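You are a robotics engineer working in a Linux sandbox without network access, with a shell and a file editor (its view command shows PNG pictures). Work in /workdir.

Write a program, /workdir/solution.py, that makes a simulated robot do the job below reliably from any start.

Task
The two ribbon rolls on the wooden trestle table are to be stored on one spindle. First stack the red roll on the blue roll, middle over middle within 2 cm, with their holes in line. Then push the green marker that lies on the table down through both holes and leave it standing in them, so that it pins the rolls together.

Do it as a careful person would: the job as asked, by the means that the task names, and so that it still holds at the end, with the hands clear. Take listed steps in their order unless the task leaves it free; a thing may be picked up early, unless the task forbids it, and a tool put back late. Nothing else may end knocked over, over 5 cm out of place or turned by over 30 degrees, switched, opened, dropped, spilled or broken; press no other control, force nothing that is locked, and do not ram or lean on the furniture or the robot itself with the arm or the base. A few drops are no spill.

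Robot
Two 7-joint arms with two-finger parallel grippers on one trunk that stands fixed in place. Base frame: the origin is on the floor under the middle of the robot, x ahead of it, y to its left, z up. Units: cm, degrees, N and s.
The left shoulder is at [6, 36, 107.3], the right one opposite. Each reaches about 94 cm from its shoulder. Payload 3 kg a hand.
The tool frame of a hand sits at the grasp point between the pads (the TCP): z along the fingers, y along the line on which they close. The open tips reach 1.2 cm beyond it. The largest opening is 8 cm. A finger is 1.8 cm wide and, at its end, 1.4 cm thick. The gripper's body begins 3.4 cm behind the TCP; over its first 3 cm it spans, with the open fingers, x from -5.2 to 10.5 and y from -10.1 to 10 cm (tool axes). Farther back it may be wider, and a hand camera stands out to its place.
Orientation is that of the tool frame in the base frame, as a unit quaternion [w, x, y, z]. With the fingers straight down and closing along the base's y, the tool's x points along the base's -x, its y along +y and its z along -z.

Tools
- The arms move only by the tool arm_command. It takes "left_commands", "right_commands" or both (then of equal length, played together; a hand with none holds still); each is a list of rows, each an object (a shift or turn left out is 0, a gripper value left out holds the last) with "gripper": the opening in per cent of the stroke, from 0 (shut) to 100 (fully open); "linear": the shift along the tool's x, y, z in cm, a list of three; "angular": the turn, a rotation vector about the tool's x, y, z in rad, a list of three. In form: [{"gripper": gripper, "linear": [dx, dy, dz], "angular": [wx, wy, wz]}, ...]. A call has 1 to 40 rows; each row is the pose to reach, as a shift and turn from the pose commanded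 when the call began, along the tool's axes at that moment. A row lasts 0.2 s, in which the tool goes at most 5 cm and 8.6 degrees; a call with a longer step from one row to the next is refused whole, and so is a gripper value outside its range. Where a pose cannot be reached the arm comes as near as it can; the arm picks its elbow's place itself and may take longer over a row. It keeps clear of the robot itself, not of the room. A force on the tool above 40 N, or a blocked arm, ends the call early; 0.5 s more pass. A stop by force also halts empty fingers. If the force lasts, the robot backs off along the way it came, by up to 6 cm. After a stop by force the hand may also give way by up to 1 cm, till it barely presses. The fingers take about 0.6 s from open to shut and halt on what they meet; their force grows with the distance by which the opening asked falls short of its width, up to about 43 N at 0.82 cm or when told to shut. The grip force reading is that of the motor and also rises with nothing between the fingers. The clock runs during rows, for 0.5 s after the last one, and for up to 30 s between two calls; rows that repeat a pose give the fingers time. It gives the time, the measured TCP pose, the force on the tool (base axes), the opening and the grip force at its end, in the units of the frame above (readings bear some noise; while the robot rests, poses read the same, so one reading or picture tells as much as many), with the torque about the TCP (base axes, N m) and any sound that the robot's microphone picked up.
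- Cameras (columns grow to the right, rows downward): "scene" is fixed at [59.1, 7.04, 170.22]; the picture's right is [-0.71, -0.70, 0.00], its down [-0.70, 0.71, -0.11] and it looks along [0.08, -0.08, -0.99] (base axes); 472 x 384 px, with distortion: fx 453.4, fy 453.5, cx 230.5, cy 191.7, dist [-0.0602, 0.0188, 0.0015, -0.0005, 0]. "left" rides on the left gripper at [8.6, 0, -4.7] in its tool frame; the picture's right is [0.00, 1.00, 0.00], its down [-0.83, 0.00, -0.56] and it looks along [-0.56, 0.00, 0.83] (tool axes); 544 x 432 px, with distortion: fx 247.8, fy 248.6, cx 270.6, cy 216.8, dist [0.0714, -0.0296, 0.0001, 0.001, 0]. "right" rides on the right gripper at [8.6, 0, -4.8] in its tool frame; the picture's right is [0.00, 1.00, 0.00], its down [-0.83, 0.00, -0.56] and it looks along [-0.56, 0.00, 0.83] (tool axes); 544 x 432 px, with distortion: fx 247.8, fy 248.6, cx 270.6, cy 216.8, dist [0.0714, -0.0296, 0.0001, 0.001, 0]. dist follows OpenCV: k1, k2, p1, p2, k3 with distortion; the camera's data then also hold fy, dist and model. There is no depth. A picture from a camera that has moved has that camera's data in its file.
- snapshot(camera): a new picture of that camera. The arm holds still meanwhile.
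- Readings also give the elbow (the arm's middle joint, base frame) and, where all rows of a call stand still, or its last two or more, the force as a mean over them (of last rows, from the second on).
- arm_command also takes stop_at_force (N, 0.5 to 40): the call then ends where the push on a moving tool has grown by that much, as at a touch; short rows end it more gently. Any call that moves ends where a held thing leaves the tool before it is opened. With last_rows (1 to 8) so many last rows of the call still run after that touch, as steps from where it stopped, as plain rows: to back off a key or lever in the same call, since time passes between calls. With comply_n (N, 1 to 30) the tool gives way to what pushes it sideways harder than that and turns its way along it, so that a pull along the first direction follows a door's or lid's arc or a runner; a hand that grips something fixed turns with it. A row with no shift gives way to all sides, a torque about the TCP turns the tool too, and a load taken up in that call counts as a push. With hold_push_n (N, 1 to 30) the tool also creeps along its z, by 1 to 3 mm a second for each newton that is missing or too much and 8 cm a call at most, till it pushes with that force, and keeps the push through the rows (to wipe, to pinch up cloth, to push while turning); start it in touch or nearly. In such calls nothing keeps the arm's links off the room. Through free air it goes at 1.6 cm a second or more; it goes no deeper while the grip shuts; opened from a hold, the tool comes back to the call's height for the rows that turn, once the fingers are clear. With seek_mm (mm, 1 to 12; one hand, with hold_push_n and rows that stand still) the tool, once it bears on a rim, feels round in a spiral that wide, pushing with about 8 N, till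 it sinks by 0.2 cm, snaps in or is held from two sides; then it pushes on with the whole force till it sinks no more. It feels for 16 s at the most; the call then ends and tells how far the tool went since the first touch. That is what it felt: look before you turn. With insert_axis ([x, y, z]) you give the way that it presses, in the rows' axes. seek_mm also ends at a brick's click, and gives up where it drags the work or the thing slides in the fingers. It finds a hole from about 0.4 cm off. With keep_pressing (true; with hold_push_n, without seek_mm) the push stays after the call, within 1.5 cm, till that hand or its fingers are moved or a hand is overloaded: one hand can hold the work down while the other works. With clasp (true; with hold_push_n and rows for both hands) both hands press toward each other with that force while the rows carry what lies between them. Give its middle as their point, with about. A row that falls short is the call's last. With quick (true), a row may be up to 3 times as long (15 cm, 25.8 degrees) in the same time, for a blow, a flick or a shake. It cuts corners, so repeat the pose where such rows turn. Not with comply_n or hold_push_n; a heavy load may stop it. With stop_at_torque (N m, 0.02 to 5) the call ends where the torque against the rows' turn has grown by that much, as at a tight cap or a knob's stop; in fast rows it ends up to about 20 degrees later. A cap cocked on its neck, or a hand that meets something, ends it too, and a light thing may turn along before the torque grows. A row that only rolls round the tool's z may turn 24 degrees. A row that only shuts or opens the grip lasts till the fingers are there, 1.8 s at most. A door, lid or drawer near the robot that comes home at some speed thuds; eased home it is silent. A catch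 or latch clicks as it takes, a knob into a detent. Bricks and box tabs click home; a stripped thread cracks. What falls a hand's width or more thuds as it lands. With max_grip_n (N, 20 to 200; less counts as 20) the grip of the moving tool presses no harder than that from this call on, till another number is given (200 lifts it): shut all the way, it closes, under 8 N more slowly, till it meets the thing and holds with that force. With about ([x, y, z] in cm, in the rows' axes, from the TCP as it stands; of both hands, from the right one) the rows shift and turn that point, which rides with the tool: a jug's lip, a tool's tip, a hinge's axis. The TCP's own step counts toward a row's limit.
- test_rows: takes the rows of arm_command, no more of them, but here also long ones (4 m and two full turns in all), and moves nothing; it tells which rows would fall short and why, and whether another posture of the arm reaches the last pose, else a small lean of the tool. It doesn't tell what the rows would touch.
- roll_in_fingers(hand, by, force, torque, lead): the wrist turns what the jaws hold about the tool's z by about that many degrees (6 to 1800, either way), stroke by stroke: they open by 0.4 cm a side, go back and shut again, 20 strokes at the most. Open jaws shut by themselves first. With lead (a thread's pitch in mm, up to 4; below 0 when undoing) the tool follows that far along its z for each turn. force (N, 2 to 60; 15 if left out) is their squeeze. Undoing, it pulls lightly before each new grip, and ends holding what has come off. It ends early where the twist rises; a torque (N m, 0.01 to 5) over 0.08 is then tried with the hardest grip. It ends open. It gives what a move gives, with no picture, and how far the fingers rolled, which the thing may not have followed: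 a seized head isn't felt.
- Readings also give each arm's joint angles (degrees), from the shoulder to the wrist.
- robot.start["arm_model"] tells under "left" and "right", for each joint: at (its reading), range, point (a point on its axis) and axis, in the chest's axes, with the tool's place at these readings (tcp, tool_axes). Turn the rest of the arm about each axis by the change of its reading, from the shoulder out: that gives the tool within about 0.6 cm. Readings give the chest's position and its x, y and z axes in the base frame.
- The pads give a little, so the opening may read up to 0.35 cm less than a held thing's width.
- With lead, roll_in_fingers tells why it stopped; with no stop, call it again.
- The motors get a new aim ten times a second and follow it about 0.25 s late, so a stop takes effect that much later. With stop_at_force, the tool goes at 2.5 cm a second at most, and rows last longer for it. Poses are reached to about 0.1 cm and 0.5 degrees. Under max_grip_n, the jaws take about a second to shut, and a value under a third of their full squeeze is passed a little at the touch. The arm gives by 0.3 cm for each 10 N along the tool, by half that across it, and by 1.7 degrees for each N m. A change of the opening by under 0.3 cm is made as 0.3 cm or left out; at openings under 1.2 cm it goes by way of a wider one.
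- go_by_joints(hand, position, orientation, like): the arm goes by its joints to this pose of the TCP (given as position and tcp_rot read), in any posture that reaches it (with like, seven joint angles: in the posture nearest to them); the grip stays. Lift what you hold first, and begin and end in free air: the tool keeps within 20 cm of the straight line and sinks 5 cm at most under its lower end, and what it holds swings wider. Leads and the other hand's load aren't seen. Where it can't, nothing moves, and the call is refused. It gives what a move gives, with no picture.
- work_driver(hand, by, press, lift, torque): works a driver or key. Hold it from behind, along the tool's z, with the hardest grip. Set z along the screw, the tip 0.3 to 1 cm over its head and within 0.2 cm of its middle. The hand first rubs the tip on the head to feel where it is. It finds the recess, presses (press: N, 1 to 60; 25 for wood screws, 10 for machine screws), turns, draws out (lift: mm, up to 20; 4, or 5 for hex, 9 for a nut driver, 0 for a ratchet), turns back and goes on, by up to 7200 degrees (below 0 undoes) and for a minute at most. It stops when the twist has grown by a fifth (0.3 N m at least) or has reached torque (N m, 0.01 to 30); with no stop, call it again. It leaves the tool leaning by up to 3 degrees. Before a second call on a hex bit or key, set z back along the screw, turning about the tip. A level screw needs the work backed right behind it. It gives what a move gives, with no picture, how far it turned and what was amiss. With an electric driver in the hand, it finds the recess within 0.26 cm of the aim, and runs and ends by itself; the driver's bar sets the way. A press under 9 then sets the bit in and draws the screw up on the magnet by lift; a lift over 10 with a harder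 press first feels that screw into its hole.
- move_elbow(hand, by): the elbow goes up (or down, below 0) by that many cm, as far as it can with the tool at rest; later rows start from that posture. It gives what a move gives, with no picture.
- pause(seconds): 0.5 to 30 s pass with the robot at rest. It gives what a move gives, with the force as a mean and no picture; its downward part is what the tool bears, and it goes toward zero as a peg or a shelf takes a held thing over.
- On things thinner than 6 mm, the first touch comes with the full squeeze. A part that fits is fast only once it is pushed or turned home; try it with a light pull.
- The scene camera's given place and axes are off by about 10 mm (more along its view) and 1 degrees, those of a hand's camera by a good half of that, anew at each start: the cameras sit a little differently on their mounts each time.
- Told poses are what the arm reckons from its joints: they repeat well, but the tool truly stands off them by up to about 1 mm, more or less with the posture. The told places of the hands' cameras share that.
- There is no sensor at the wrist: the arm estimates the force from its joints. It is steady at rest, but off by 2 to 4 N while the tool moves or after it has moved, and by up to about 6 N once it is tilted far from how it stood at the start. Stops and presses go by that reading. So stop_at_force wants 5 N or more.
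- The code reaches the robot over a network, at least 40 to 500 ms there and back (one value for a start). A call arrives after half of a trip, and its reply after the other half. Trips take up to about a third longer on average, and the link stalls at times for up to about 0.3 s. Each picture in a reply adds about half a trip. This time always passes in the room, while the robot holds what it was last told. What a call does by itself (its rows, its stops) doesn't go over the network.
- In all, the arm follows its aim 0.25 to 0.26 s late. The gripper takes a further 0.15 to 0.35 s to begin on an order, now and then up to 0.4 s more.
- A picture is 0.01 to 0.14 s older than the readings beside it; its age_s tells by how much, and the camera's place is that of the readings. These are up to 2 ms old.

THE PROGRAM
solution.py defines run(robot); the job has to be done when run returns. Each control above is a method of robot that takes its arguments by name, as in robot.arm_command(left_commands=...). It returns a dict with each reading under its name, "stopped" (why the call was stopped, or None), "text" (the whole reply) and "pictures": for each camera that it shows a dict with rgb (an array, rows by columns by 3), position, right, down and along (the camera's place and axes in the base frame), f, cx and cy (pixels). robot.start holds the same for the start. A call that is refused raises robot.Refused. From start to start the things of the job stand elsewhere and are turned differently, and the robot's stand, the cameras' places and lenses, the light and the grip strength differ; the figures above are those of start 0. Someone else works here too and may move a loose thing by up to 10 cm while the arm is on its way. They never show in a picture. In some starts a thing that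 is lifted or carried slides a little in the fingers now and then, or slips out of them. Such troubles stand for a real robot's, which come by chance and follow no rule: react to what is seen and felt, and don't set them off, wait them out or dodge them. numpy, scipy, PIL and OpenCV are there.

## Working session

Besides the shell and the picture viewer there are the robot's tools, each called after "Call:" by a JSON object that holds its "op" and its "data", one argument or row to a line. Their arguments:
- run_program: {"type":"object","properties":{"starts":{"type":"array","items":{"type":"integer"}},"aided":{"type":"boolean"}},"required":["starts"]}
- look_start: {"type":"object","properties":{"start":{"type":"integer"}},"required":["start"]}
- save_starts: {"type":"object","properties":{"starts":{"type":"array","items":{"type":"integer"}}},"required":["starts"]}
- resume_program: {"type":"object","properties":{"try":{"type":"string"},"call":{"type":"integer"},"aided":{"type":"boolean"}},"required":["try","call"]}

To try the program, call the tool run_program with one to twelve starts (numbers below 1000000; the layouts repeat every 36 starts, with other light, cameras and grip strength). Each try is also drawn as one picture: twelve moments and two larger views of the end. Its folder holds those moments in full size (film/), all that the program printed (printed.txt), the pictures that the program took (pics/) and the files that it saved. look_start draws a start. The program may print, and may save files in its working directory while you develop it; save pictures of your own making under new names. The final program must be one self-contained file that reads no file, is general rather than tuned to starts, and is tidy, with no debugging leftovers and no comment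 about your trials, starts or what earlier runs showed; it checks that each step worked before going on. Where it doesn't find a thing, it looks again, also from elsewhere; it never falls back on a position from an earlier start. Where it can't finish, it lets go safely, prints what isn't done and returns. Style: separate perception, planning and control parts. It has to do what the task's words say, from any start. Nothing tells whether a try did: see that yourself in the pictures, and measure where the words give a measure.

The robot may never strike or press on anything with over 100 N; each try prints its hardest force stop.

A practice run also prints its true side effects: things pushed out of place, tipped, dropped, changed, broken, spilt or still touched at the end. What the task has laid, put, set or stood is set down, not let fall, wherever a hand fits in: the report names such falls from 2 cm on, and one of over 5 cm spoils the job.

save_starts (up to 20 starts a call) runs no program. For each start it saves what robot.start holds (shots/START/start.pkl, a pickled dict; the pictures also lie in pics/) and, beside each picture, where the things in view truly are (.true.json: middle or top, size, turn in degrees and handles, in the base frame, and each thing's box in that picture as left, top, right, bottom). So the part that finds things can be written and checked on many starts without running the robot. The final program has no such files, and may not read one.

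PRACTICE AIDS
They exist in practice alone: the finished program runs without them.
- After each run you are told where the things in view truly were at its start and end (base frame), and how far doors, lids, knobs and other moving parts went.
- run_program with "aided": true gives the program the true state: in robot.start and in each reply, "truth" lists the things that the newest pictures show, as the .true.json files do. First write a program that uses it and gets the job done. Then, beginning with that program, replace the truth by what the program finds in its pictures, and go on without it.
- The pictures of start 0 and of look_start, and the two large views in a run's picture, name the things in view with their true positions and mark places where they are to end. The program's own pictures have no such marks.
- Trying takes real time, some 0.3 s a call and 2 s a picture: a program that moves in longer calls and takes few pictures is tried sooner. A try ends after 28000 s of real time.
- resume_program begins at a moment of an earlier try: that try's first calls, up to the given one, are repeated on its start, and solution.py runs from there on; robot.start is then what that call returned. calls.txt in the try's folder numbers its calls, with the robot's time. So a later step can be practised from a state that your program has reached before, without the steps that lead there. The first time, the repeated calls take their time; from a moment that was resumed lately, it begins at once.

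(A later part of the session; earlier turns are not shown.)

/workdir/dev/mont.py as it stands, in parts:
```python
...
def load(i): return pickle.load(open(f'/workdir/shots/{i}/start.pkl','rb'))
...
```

View /workdir/dev/c.png

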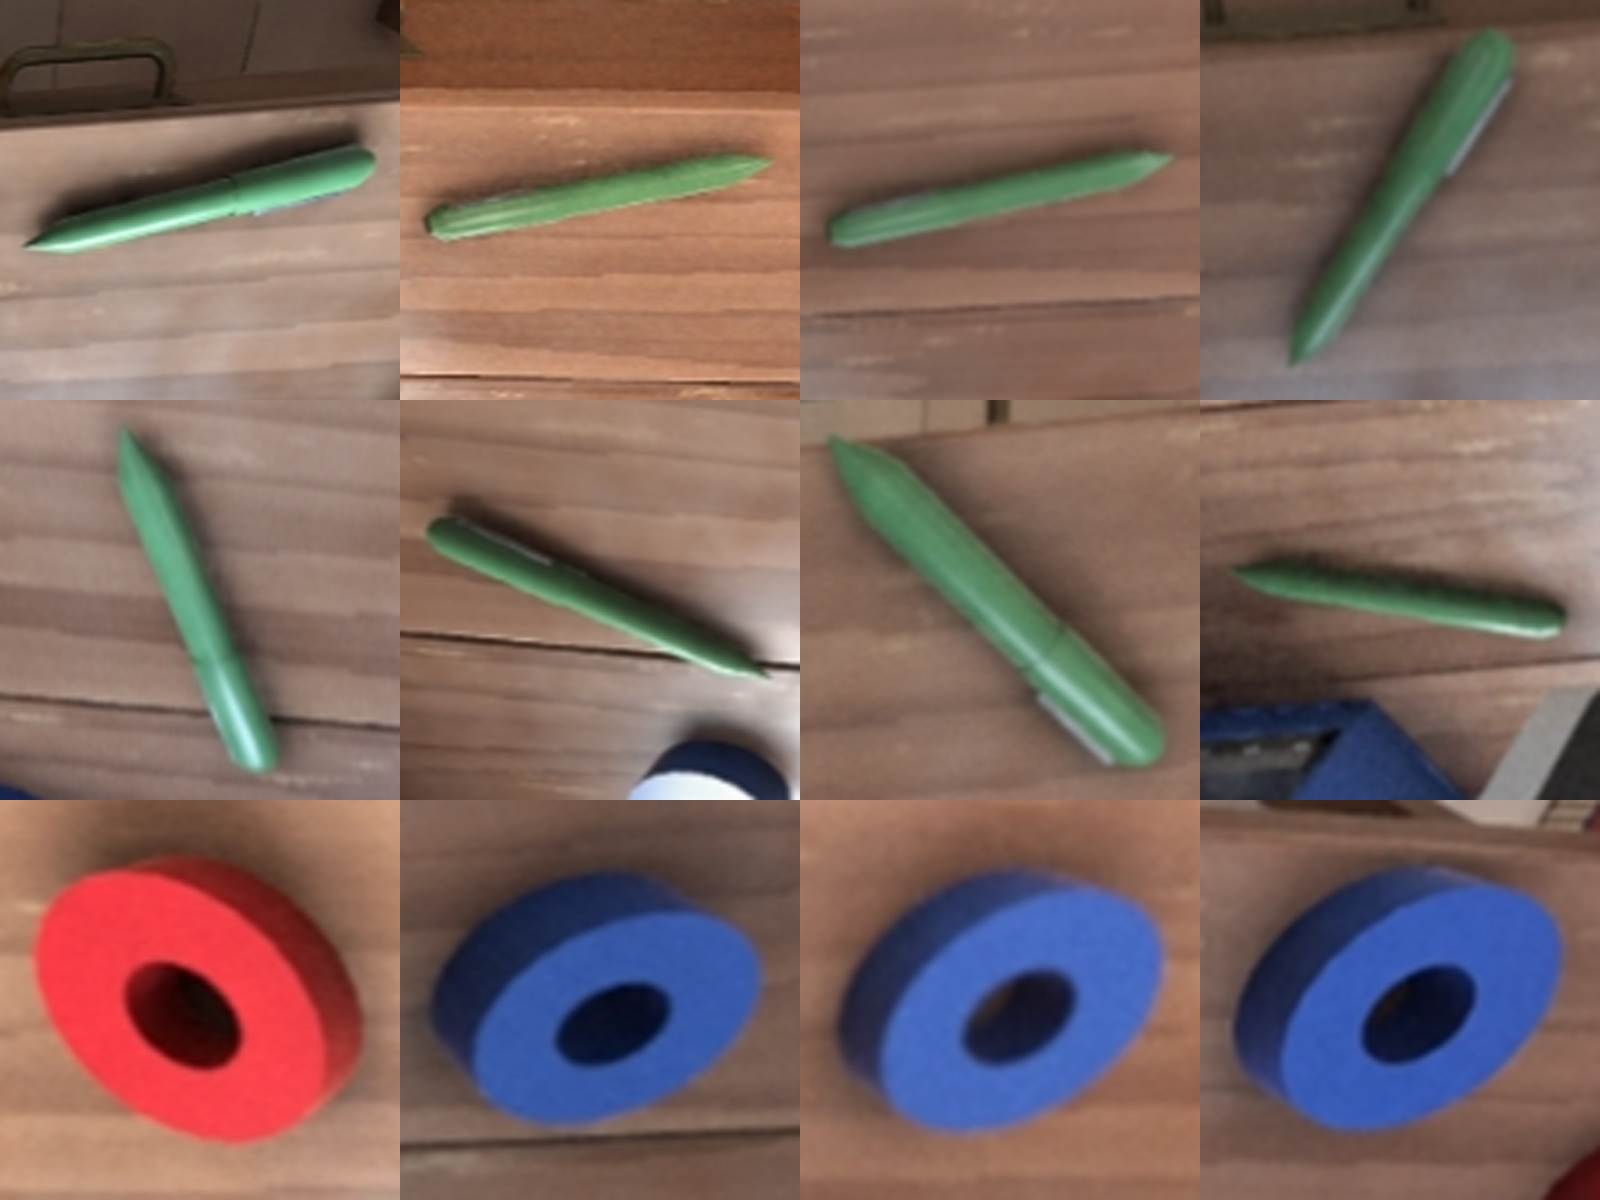

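```bash
cd /workdir; cat > dev/reach.py <<'E'
import json, numpy as np
def truth(i):
    t=json.load(open(f'/workdir/shots/{i}/pics/000_scene.true.json'))['things']
    r=[x for x in t if x['name']=='ribbon roll']; m=[x for x in t if x['name']=='marker'][0]
    return r[0],r[1],m
if __name__=='__main__':
  for i in range(36):
    r,b,m=truth(i)
    d=lambda x:[round(float(np.hypot(x['centre'][0]-6,x['centre'][1]-s*36)),1) for s in(1,-1)]
    print(i,'red',d(r),'blue',d(b),'marker',d(m),m['yaw'])
E
python3 dev/reach.py
cat > solution.py <<'E'
import numpy as np
from scipy.spatial.transform import Rotation as Rot
def pose(r,h):
    q=r[h+'_tcp_rot']; return np.array(r[h+'_position']),Rot.from_quat([q[1],q[2],q[3],q[0]]).as_matrix()
def rows(p0,R0,p1,R1):
    d=R0.T@(np.array(p1)-p0); w=Rot.from_matrix(R0.T@R1).as_rotvec()
    n=int(max(np.linalg.norm(d)/4,np.linalg.norm(w)/0.13))+1
    return [dict(linear=list(d*k/n),angular=list(w*k/n)) for k in range(1,n+1)]
def tool(az,tilt,roll=0):
    return Rot.from_euler('z',az,degrees=True).as_matrix()@Rot.from_euler('y',-tilt,degrees=True).as_matrix()@np.diag([-1,1,-1.])@Rot.from_euler('z',roll,degrees=True).as_matrix()
def run(robot):
    st=[robot.start]
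    def mv(h,p,R):
        st[0]=robot.arm_command(**{h+'_commands':rows(*pose(st[0],h),p,R)})
        r=st[0]; print(h,r['clock'],r['stopped'],r[h+'_position'],r[h+'_joint angles'],r[h+'_elbow'],list(r['pictures']))
    mv('left',[55,10,105],tool(0,0,90))
    print(st[0]['text'])
    mv('right',[55,-18,108],tool(90,56))
    r=robot.snapshot(camera='right'); print(r['text'], r.keys())
    mv('left',[55,10,105],tool(0,0,0))
    robot.snapshot(camera='right')
    mv('left',[55,10,105],tool(0,0,-45))
    mv('left',[55,10,105],tool(0,0,-90))
    robot.snapshot(camera='right')
    mv('right',[38,-36,112],tool(0,0))
    mv('left',[60,20,105],tool(0,0,-170))
    mv('left',[70,20,100],tool(-20,35,180))
    robot.snapshot(camera='left')
    for d in (86,87,88,89,90,91):
      for t in (30,40,49):
        az=-20
        p=[6+d*np.cos(np.radians(az)),36+d*np.sin(np.radians(az)),80.6]
        r=robot.test_rows(left_commands=rows(*pose(st[0],'left'),p,tool(az,t,180)))
        print(d,t,r['text'])
    print(r)
E
```

```text
0 red [74.2, 89.3] blue [87.0, 95.4] marker [75.1, 65.4] 90.0
1 red [67.8, 76.5] blue [81.3, 86.1] marker [83.2, 71.4] -2.0
2 red [79.4, 91.0] blue [75.4, 73.2] marker [73.6, 59.9] 123.0
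3 red [82.5, 98.5] blue [97.5, 85.6] marker [70.0, 68.8] -165.0
4 red [59.5, 82.5] blue [62.1, 69.5] marker [79.3, 80.1] 172.0
5 red [85.2, 96.5] blue [90.7, 88.2] marker [77.6, 57.8] -124.0
6 red [89.2, 89.7] blue [90.8, 74.3] marker [78.0, 62.9] 23.0
7 red [89.4, 96.3] blue [78.2, 68.0] marker [88.1, 78.0] -3.0
8 red [63.9, 78.6] blue [74.7, 63.4] marker [85.1, 72.6] -40.0
9 red [82.8, 94.1] blue [78.0, 58.5] marker [88.0, 72.5] -122.0
10 red [58.8, 83.0] blue [86.9, 99.6] marker [70.9, 66.0] -37.0
11 red [57.6, 81.8] blue [71.4, 75.7] marker [87.6, 87.3] 41.0
12 red [67.0, 93.1] blue [90.9, 84.6] marker [68.9, 66.6] 47.0
13 red [65.0, 84.7] blue [83.5, 71.3] marker [70.8, 64.6] 149.0
14 red [58.3, 72.7] blue [79.0, 87.7] marker [85.8, 76.2] 61.0
15 red [54.3, 81.0] blue [70.0, 82.7] marker [66.8, 63.5] 13.0
16 red [78.3, 92.1] blue [64.3, 70.0] marker [82.1, 86.4] 39.0
17 red [83.4, 90.8] blue [85.8, 78.5] marker [85.9, 68.3] 110.0
18 red [80.7, 105.7] blue [65.1, 75.6] marker [77.8, 72.7] -113.0
19 red [88.9, 95.5] blue [71.0, 69.5] marker [89.3, 80.5] 156.0
20 red [53.7, 83.8] blue [60.8, 79.7] marker [66.8, 62.9] 60.0
21 red [58.8, 75.6] blue [69.7, 59.6] marker [87.9, 81.9] -18.0
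22 red [61.9, 65.9] blue [95.7, 70.5] marker [78.0, 62.5] -94.0
23 red [61.3, 86.9] blue [89.6, 89.0] marker [67.6, 66.7] -81.0
24 red [74.3, 91.2] blue [77.6, 82.4] marker [81.5, 74.7] 90.0
25 red [79.5, 95.6] blue [74.8, 79.5] marker [87.4, 83.2] -171.0
26 red [95.7, 66.2] blue [107.6, 67.4] marker [87.6, 49.5] 148.0
27 red [63.7, 72.2] blue [89.0, 80.7] marker [79.9, 69.5] 146.0
28 red [71.5, 99.3] blue [72.3, 71.9] marker [87.2, 86.7] 128.0
29 red [62.0, 82.2] blue [90.8, 90.4] marker [75.8, 72.5] 67.0
30 red [58.8, 74.2] blue [64.5, 64.0] marker [85.3, 72.9] 111.0
31 red [65.9, 76.1] blue [65.6, 63.1] marker [89.3, 71.9] 62.0
32 red [102.2, 65.6] blue [96.1, 40.6] marker [115.1, 65.1] 154.0
33 red [74.9, 96.4] blue [74.2, 82.2] marker [85.5, 80.9] -164.0
34 red [83.3, 93.5] blue [87.8, 74.8] marker [71.5, 72.7] -164.0
35 red [60.1, 77.9] blue [87.4, 94.7] marker [87.4, 73.1] 89.0
```

Call:
{"op": "run_program", "data": {
  "starts": [0],
  "aided": true
}}

```text
start 0: the program ran to its end; ended at 32 s after 30 calls; force stops 0; side effects: none; picture: runs/003_start0/film.png
truly, at the start (base frame, cm): ribbon roll middle [77.8, 17.1, 77.2], turned 100.0 degrees; ribbon roll middle [89.2, 10.7, 77.2], turned -166.0 degrees; marker middle [65.8, -9.5, 76.7], turned 90.0 degrees; tissue middle [81.3, 38.9, 82.8], its own corners [[76.2, 46.8, 82.8], [76.4, 30.8, 82.8], [86.4, 30.9, 82.8], [86.2, 46.9, 82.8]], 100% lying open; tissue box middle [81.3, 38.9, 79.4], turned -93.0 degrees; duct tape roll middle [94.5, 34.1, 88.8], turned -3.0 degrees; webcam middle [94.6, 43.8, 88.6], turned -63.0 degrees
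truly, at the end (base frame, cm): ribbon roll middle [77.8, 17.1, 77.2], turned 100.0 degrees; ribbon roll middle [89.2, 10.7, 77.2], turned -166.0 degrees; marker middle [65.8, -9.5, 76.7], turned 90.0 degrees; tissue middle [81.3, 38.9, 82.8], its own corners [[76.2, 46.8, 82.8], [76.4, 30.8, 82.8], [86.4, 30.9, 82.8], [86.2, 46.9, 82.8]], 100% lying open; tissue box middle [81.3, 38.9, 79.4], turned -93.0 degrees; duct tape roll middle [94.5, 34.1, 88.8], turned -3.0 degrees; trestle table drawer middle [74.8, 3.4, 65.8], slid to 0.0 (shut 0.0, open 33.6)
truly, parts that move: trestle table drawer slides from 0 (shut) to 336 (open) mm: 0 at the start, 0 to 0 on the way, 0 at the end
degrees; another posture of the arm reaches the last pose)
90 49 left hand would fall short: row 1, 2, 3, 4, 5, 6, 7, 8, 9, 10, 11 (row 1: joint 2, 7 at its end (1 is at the shoulder); short by 3.7 cm and 4.0 degrees; another posture of the arm reaches the last pose)
91 30 left hand would fall short: row 1, 2, 3, 4, 5, 6, 7, 8, 9, 10, 11 (row 1: joint 2, 7 at its end (1 is at the shoulder); short by 3.8 cm and 3.0 degrees; no clear posture reaches the last pose from here)
91 40 left hand would fall short: row 1, 2, 3, 4, 5, 6, 7, 8, 9, 10, 11 (row 1: joint 2, 7 at its end (1 is at the shoulder); short by 3.8 cm and 4.0 degrees; no clear posture reaches the last pose from here)
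91 49 left hand would fall short: row 1, 2, 3, 4, 5, 6, 7, 8, 9, 10, 11 (row 1: joint 2, 7 at its end (1 is at the shoulder); short by 3.8 cm and 4.0 degrees; no clear posture reaches the last pose from here)
{'stopped': None, 'text': 'left hand would fall short: row 1, 2, 3, 4, 5, 6, 7, 8, 9, 10, 11 (row 1: joint 2, 7 at its end (1 is at the shoulder); short by 3.8 cm and 4.0 degrees; no clear posture reaches the last pose from here)', 'left hand would fall short': 'row 1, 2, 3, 4, 5, 6, 7, 8, 9, 10, 11 (row 1: joint 2, 7 at its end (1 is at the shoulder); short by 3.8 cm and 4.0 degrees; no clear posture reaches the last pose from here)', 'truth': [{'name': 'ribbon roll', 'centre': [77.8, 17.1, 77.2], 'size': [6.8, 6.8, 2.4], 'yaw': 100.0, 'tilt': 0, 'foot_top_z': [76.0, 78.4]}, {'name': 'ribbon roll', 'centre': [89.2, 10.7, 77.2], 'size': [6.8, 6.8, 2.4], 'yaw': -166.0, 'tilt': 0, 'foot_top_z': [76.0, 78.4]}, {'name': 'marker', 'centre': [65.8, -9.5, 76.7], 'size': [1.7, 13.8, 1.4], 'yaw': 90.0, 'tilt': 0, 'foot_top_z': [76.0, 77.4]}, {'name': 'tissue', 'centre': [81.3, 38.9, 82.8], 'corners': [[86.2, 46.9, 82.8], [76.2, 46.8, 82.8], [76.4, 30.8, 82.8], [86.4, 30.9, 82.8]], 'top_z': 82.8, 'own_corners': [[76.2, 46.8, 82.8], [76.4, 30.8, 82.8], [86.4, 30.9, 82.8], [86.2, 46.9, 82.8]], 'lies_open': 1.0}, {'name': 'tissue box', 'centre': [81.3, 38.9, 79.4], 'size': [23.0, 11.5, 6.8], 'yaw': -93.0, 'tilt': 0, 'foot_top_z': [76.0, 82.8]}, {'name': 'duct tape roll', 'centre': [94.5, 34.1, 88.8], 'size': [9.2, 9.2, 4.5], 'yaw': -3.0, 'tilt': 0, 'foot_top_z': [86.6, 91.1]}, {'name': 'trestle table drawer', 'centre': [74.8, 3.4, 65.8], 'handles': [[57.0, 24.8, 67.5], [54.9, -11.2, 67.5]], 'moves': 'slides', 'axis': [-1.0, 0.06, 0.0], 'now': 0.0, 'shut_open': [0.0, 33.6]}], 'pictures':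 {}}
```

```bash
cd /workdir; ls runs/003_start0 runs/003_start0/pics; cut -c1-330 runs/003_start0/printed.txt | head -70; cat runs/003_start0/calls.txt | cut -c1-200 | head -14
```

```text
runs/003_start0:
calls.txt
film
film.png
pics
printed.txt
solution.py

runs/003_start0/pics:
000_left.json
000_left.png
000_right.json
000_right.png
000_scene.json
000_scene.png
004_right.json
004_right.png
006_right.json
006_right.png
010_right.json
010_right.png
016_left.json
016_left.png
left 3.3 None [54.99, 10.0, 104.99] [16.2, 2.5, 11.8, 118.7, -0.5, 59.0, -61.9] [14.59, 31.68, 138.5] []
clock: 3.3
left_position: [54.99, 10.0, 104.99]
left_tcp_rot: [-0.001, 0.708, 0.706, -0.001]
left_ft_force: [1.4, 1.4, -0.1]
left_torque: [-0.23, 0.27, 0.08]
left_grip_width: 7.99
left_finger_force: 0.1
left_joint angles: [16.2, 2.5, 11.8, 118.7, -0.5, 59.0, -61.9]
left_elbow: [14.59, 31.68, 138.5]
right_position: [50.79, -20.58, 101.81]
right_tcp_rot: [0.0, 0.0, 1.0, 0.0]
right_ft_force: [0.0, 0.6, 0.0]
right_torque: [-0.05, 0.02, -0.01]
right_grip_width: 7.99
right_finger_force: 0.1
right_joint angles: [13.8, -8.9, 5.1, 137.1, 1.0, 51.8, 18.3]
right_elbow: [9.0, -34.5, 139.79]
left joints allow a turn about the tool's z of: [140.0, -180.0]
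chest position: [0.01, 0.0, 107.29]
chest axes: [[1.0, 0.0, 0.0], [0.0, 1.0, -0.0001], [0.0, 0.0001, 1.0]]
right 6.9 None [54.94, -17.97, 107.99] [31.3, -5.0, -26.1, 131.3, 62.1, 65.7, -119.2] [11.8, -36.7, 139.39] []
taken dict_keys(['stopped', 'text', 'taken', 'truth', 'pictures'])
left 10.7 None [54.99, 10.04, 104.98] [17.6, 2.3, 10.4, 119.0, -0.4, 58.6, 28.3] [14.5, 31.7, 138.5] []
left 13.4 None [55.03, 9.99, 104.98] [18.4, 2.4, 9.7, 118.9, -0.7, 58.6, 73.5] [14.5, 31.7, 138.5] []
left 15.6 None [55.03, 9.99, 104.99] [19.0, 2.5, 9.0, 118.7, -0.4, 58.9, 118.5] [14.6, 31.71, 138.49] []
right 19.6 None [38.05, -36.11, 112.01] [-10.2, -44.4, 8.3, 150.5, 5.9, 73.5, -5.6] [-9.8, -32.02, 135.61] []
left 24.8 None [58.51, 16.89, 104.99] [84.6, 95.3, -116.2, 111.2, 85.2, 116.0, 118.6] [16.38, 5.01, 107.99] []
left 25.8 None [58.73, 16.96, 104.93] [82.6, 98.5, -118.3, 111.2, 88.4, 119.2, 118.5] [17.3, 5.39, 106.51] []
86 30 left hand would fall short: row 1, 2, 3, 4, 5, 6, 7, 8, 9, 10 (row 1: joint 2, 7 at its end (1 is at the shoulder); short by 3.8 cm and 3.0 degrees; another posture of the arm reaches the last pose)
86 40 left hand would fall short: row 1, 2, 3, 4, 5, 6, 7, 8, 9, 10 (row 1: joint 2, 7 at its end (1 is at the shoulder); short by 3.8 cm and 4.0 degrees; another posture of the arm reaches the last pose)
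86 49 left hand would fall short: row 1, 2, 3, 4, 5, 6, 7, 8, 9, 10 (row 1: joint 2, 7 at its end (1 is at the shoulder); short by 3.8 cm and 5.0 degrees; another posture of the arm reaches the last pose)
87 30 left hand would fall short: row 1, 2, 3, 4, 5, 6, 7, 8, 9, 10 (row 1: joint 2, 7 at its end (1 is at the shoulder); short by 3.8 cm and 3.0 degrees; another posture of the arm reaches the last pose)
87 40 left hand would fall short: row 1, 2, 3, 4, 5, 6, 7, 8, 9, 10 (row 1: joint 2, 7 at its end (1 is at the shoulder); short by 3.8 cm and 4.0 degrees; another posture of the arm reaches the last pose)
87 49 left hand would fall short: row 1, 2, 3, 4, 5, 6, 7, 8, 9, 10 (row 1: joint 2, 7 at its end (1 is at the shoulder); short by 3.8 cm and 5.0 degrees; another posture of the arm reaches the last pose)
88 30 left hand would fall short: row 1, 2, 3, 4, 5, 6, 7, 8, 9, 10, 11 (row 1: joint 2, 7 at its end (1 is at the shoulder); short by 3.5 cm and 3.0 degrees; another posture of the arm reaches the last pose)
88 40 left hand would fall short: row 1, 2, 3, 4, 5, 6, 7, 8, 9, 10, 11 (row 1: joint 2, 7 at its end (1 is at the shoulder); short by 3.5 cm and 4.0 degrees; another posture of the arm reaches the last pose)
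88 49 left hand would fall short: row 1, 2, 3, 4, 5, 6, 7, 8, 9, 10, 11 (row 1: joint 2, 7 at its end (1 is at the shoulder); short by 3.5 cm and 4.0 degrees; another posture of the arm reaches the last pose)
89 30 left hand would fall short: row 1, 2, 3, 4, 5, 6, 7, 8, 9, 10, 11 (row 1: joint 2, 7 at its end (1 is at the shoulder); short by 3.6 cm and 3.0 degrees; no clear posture reaches the last pose from here)
89 40 left hand would fall short: row 1, 2, 3, 4, 5, 6, 7, 8, 9, 10, 11 (row 1: joint 2, 7 at its end (1 is at the shoulder); short by 3.6 cm and 4.0 degrees; another posture of the arm reaches the last pose)
89 49 left hand would fall short: row 1, 2, 3, 4, 5, 6, 7, 8, 9, 10, 11 (row 1: joint 2, 7 at its end (1 is at the shoulder); short by 3.6 cm and 4.0 degrees; another posture of the arm reaches the last pose)
90 30 left hand would fall short: row 1, 2, 3, 4, 5, 6, 7, 8, 9, 10, 11 (row 1: joint 2, 7 at its end (1 is at the shoulder); short by 3.7 cm and 3.0 degrees; no clear posture reaches the last pose from here)
90 40 left hand would fall short: row 1, 2, 3, 4, 5, 6, 7, 8, 9, 10, 11 (row 1: joint 2, 7 at its end (1 is at the shoulder); short by 3.7 cm and 4.0 degrees; another posture of the arm reaches the last pose)
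90 49 left hand would fall short: row 1, 2, 3, 4, 5, 6, 7, 8, 9, 10, 11 (row 1: joint 2, 7 at its end (1 is at the shoulder); short by 3.7 cm and 4.0 degrees; another posture of the arm reaches the last pose)
91 30 left hand would fall short: row 1, 2, 3, 4, 5, 6, 7, 8, 9, 10, 11 (row 1: joint 2, 7 at its end (1 is at the shoulder); short by 3.8 cm and 3.0 degrees; no clear posture reaches the last pose from here)
91 40 left hand would fall short: row 1, 2, 3, 4, 5, 6, 7, 8, 9, 10, 11 (row 1: joint 2, 7 at its end (1 is at the shoulder); short by 3.8 cm and 4.0 degrees; no clear posture reaches the last pose from here)
91 49 left hand would fall short: row 1, 2, 3, 4, 5, 6, 7, 8, 9, 10, 11 (row 1: joint 2, 7 at its end (1 is at the shoulder); short by 3.8 cm and 4.0 degrees; no clear posture reaches the last pose from here)
{'stopped': None, 'text': 'left hand would fall short: row 1, 2, 3, 4, 5, 6, 7, 8, 9, 10, 11 (row 1: joint 2, 7 at its end (1 is at the shoulder); short by 3.8 cm and 4.0 degrees; no clear posture reaches the last pose from here)', 'left hand would fall short': 'row 1, 2, 3, 4, 5, 6, 7, 8, 9, 10, 11 (row 1: joint 2, 7 at its end
1 3.3 s arm_command
2 6.9 s arm_command
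3 7.2 s snapshot
4 10.7 s arm_command
5 11.0 s snapshot
6 13.4 s arm_command
7 15.6 s arm_command
8 15.9 s snapshot
9 19.6 s arm_command
10 24.8 s arm_command
11 25.8 s arm_command
12 26.1 s snapshot
13 26.5 s test_rows
14 26.8 s test_rows
```

```bash
cd /workdir; cat > dev/tile.py <<'E'
import sys, cv2, numpy as np
out,cols,scale=sys.argv[1],int(sys.argv[2]),float(sys.argv[3])
ims=[cv2.imread(f) for f in sys.argv[4:]]
h=max(i.shape[0] for i in ims); w=max(i.shape[1] for i in ims)
ims=[cv2.putText(cv2.copyMakeBorder(i,0,h-i.shape[0],0,w-i.shape[1],0),f.split('/')[-1][:-4],(4,16),0,0.55,(0,255,255),1) for i,f in zip(ims,sys.argv[4:])]
while len(ims)%cols: ims.append(ims[0]*0)
im=np.vstack([np.hstack(ims[r:r+cols]) for r in range(0,len(ims),cols)])
cv2.imwrite(out,cv2.resize(im,None,fx=scale,fy=scale,interpolation=cv2.INTER_AREA if scale<1 else cv2.INTER_CUBIC))
E
python3 dev/tile.py dev/t.png 2 1.3 runs/003_start0/pics/0{04,06,10}_right.png runs/003_start0/pics/016_left.png; cat runs/003_start0/pics/004_right.json
```

```text
{"position": [54.96, -26.6, 103.49], "right": [-1.0, -0.0002, 0.0006], "down": [0.0006, -0.0077, 1.0], "along": [-0.0003, 1.0, 0.0077], "f": 247.8, "cx": 270.6, "cy": 216.8, "fy": 248.6, "dist": [0.0714, -0.0296, 0.0001, 0.001, 0], "model": "radial", "age_s": 0.044}
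```

View /workdir/dev/t.png

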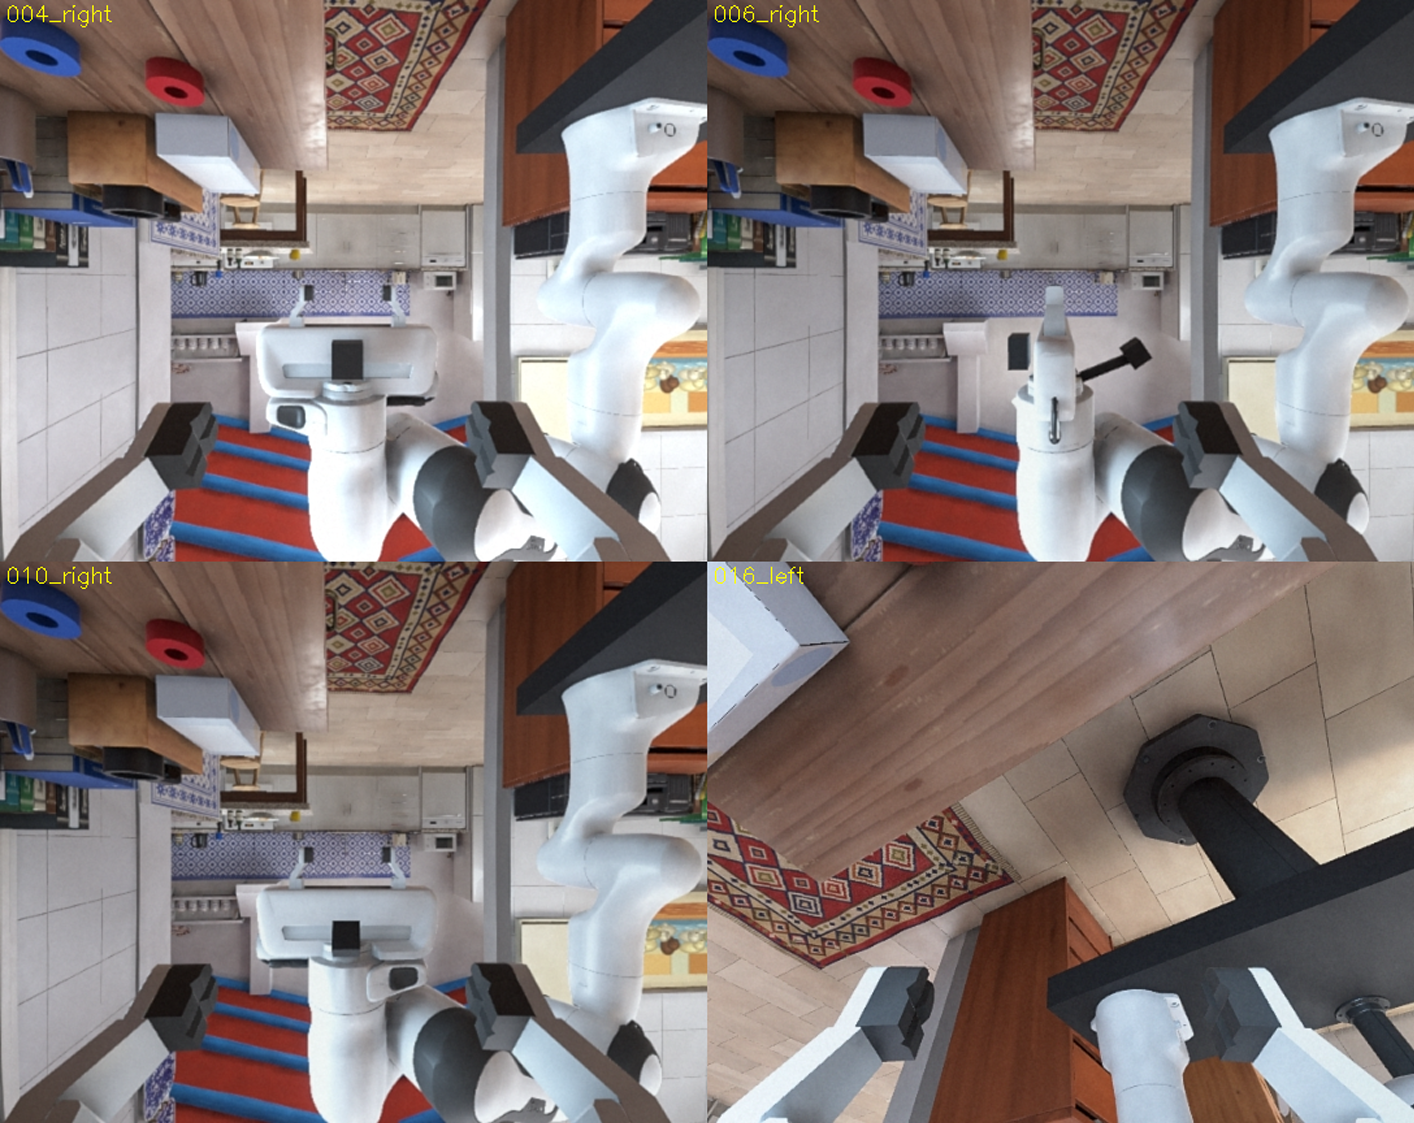

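```bash
cd /workdir; cat > dev/grid.py <<'E'
import cv2, json, numpy as np
ims=[]
for n,ax in(('006',np.array([-1.,0,0])),('004',np.array([1.,0,0]))):
    c=json.load(open(f'runs/003_start0/pics/{n}_right.json')); im=cv2.imread(f'runs/003_start0/pics/{n}_right.png')
    Rc=np.array([c['right'],c['down'],c['along']]); K=np.array([[c['f'],0,c['cx']],[0,c['fy'],c['cy']],[0,0,1]])
    us=np.arange(-14,14,1/28); zs=np.arange(-26,4,1/28)
    U,Z=np.meshgrid(us,zs)
    P=np.array([55,10,105.])+U[...,None]*ax+Z[...,None]*np.array([0,0,-1.])
    pc=(P-c['position'])@Rc.T
    uv=cv2.projectPoints(pc.reshape(-1,3),np.zeros(3),np.zeros(3),K,np.array(c['dist'],float))[0].reshape(*U.shape,2).astype(np.float32)
    o=cv2.remap(im,uv[...,0],uv[...,1],cv2.INTER_CUBIC)
    for k in range(-14,14,2):
        x=int((k+14)*28); cv2.line(o,(x,0),(x,o.shape[0]),(0,255,0) if k==0 else (0,200,255),1); cv2.putText(o,str(k),(x+2,14),0,0.45,(0,0,255),1)
    for k in range(-26,4,2):
        y=int((k+26)*28); cv2.line(o,(0,y),(o.shape[1],y),(0,255,0) if k==0 else (0,200,255),1); cv2.putText(o,str(k),(2,y-2),0,0.45,(0,0,255),1)
    ims.append(o)
cv2.imwrite('dev/t.png',np.hstack(ims))
E
python3 dev/grid.py
```

```text
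(no output)
```

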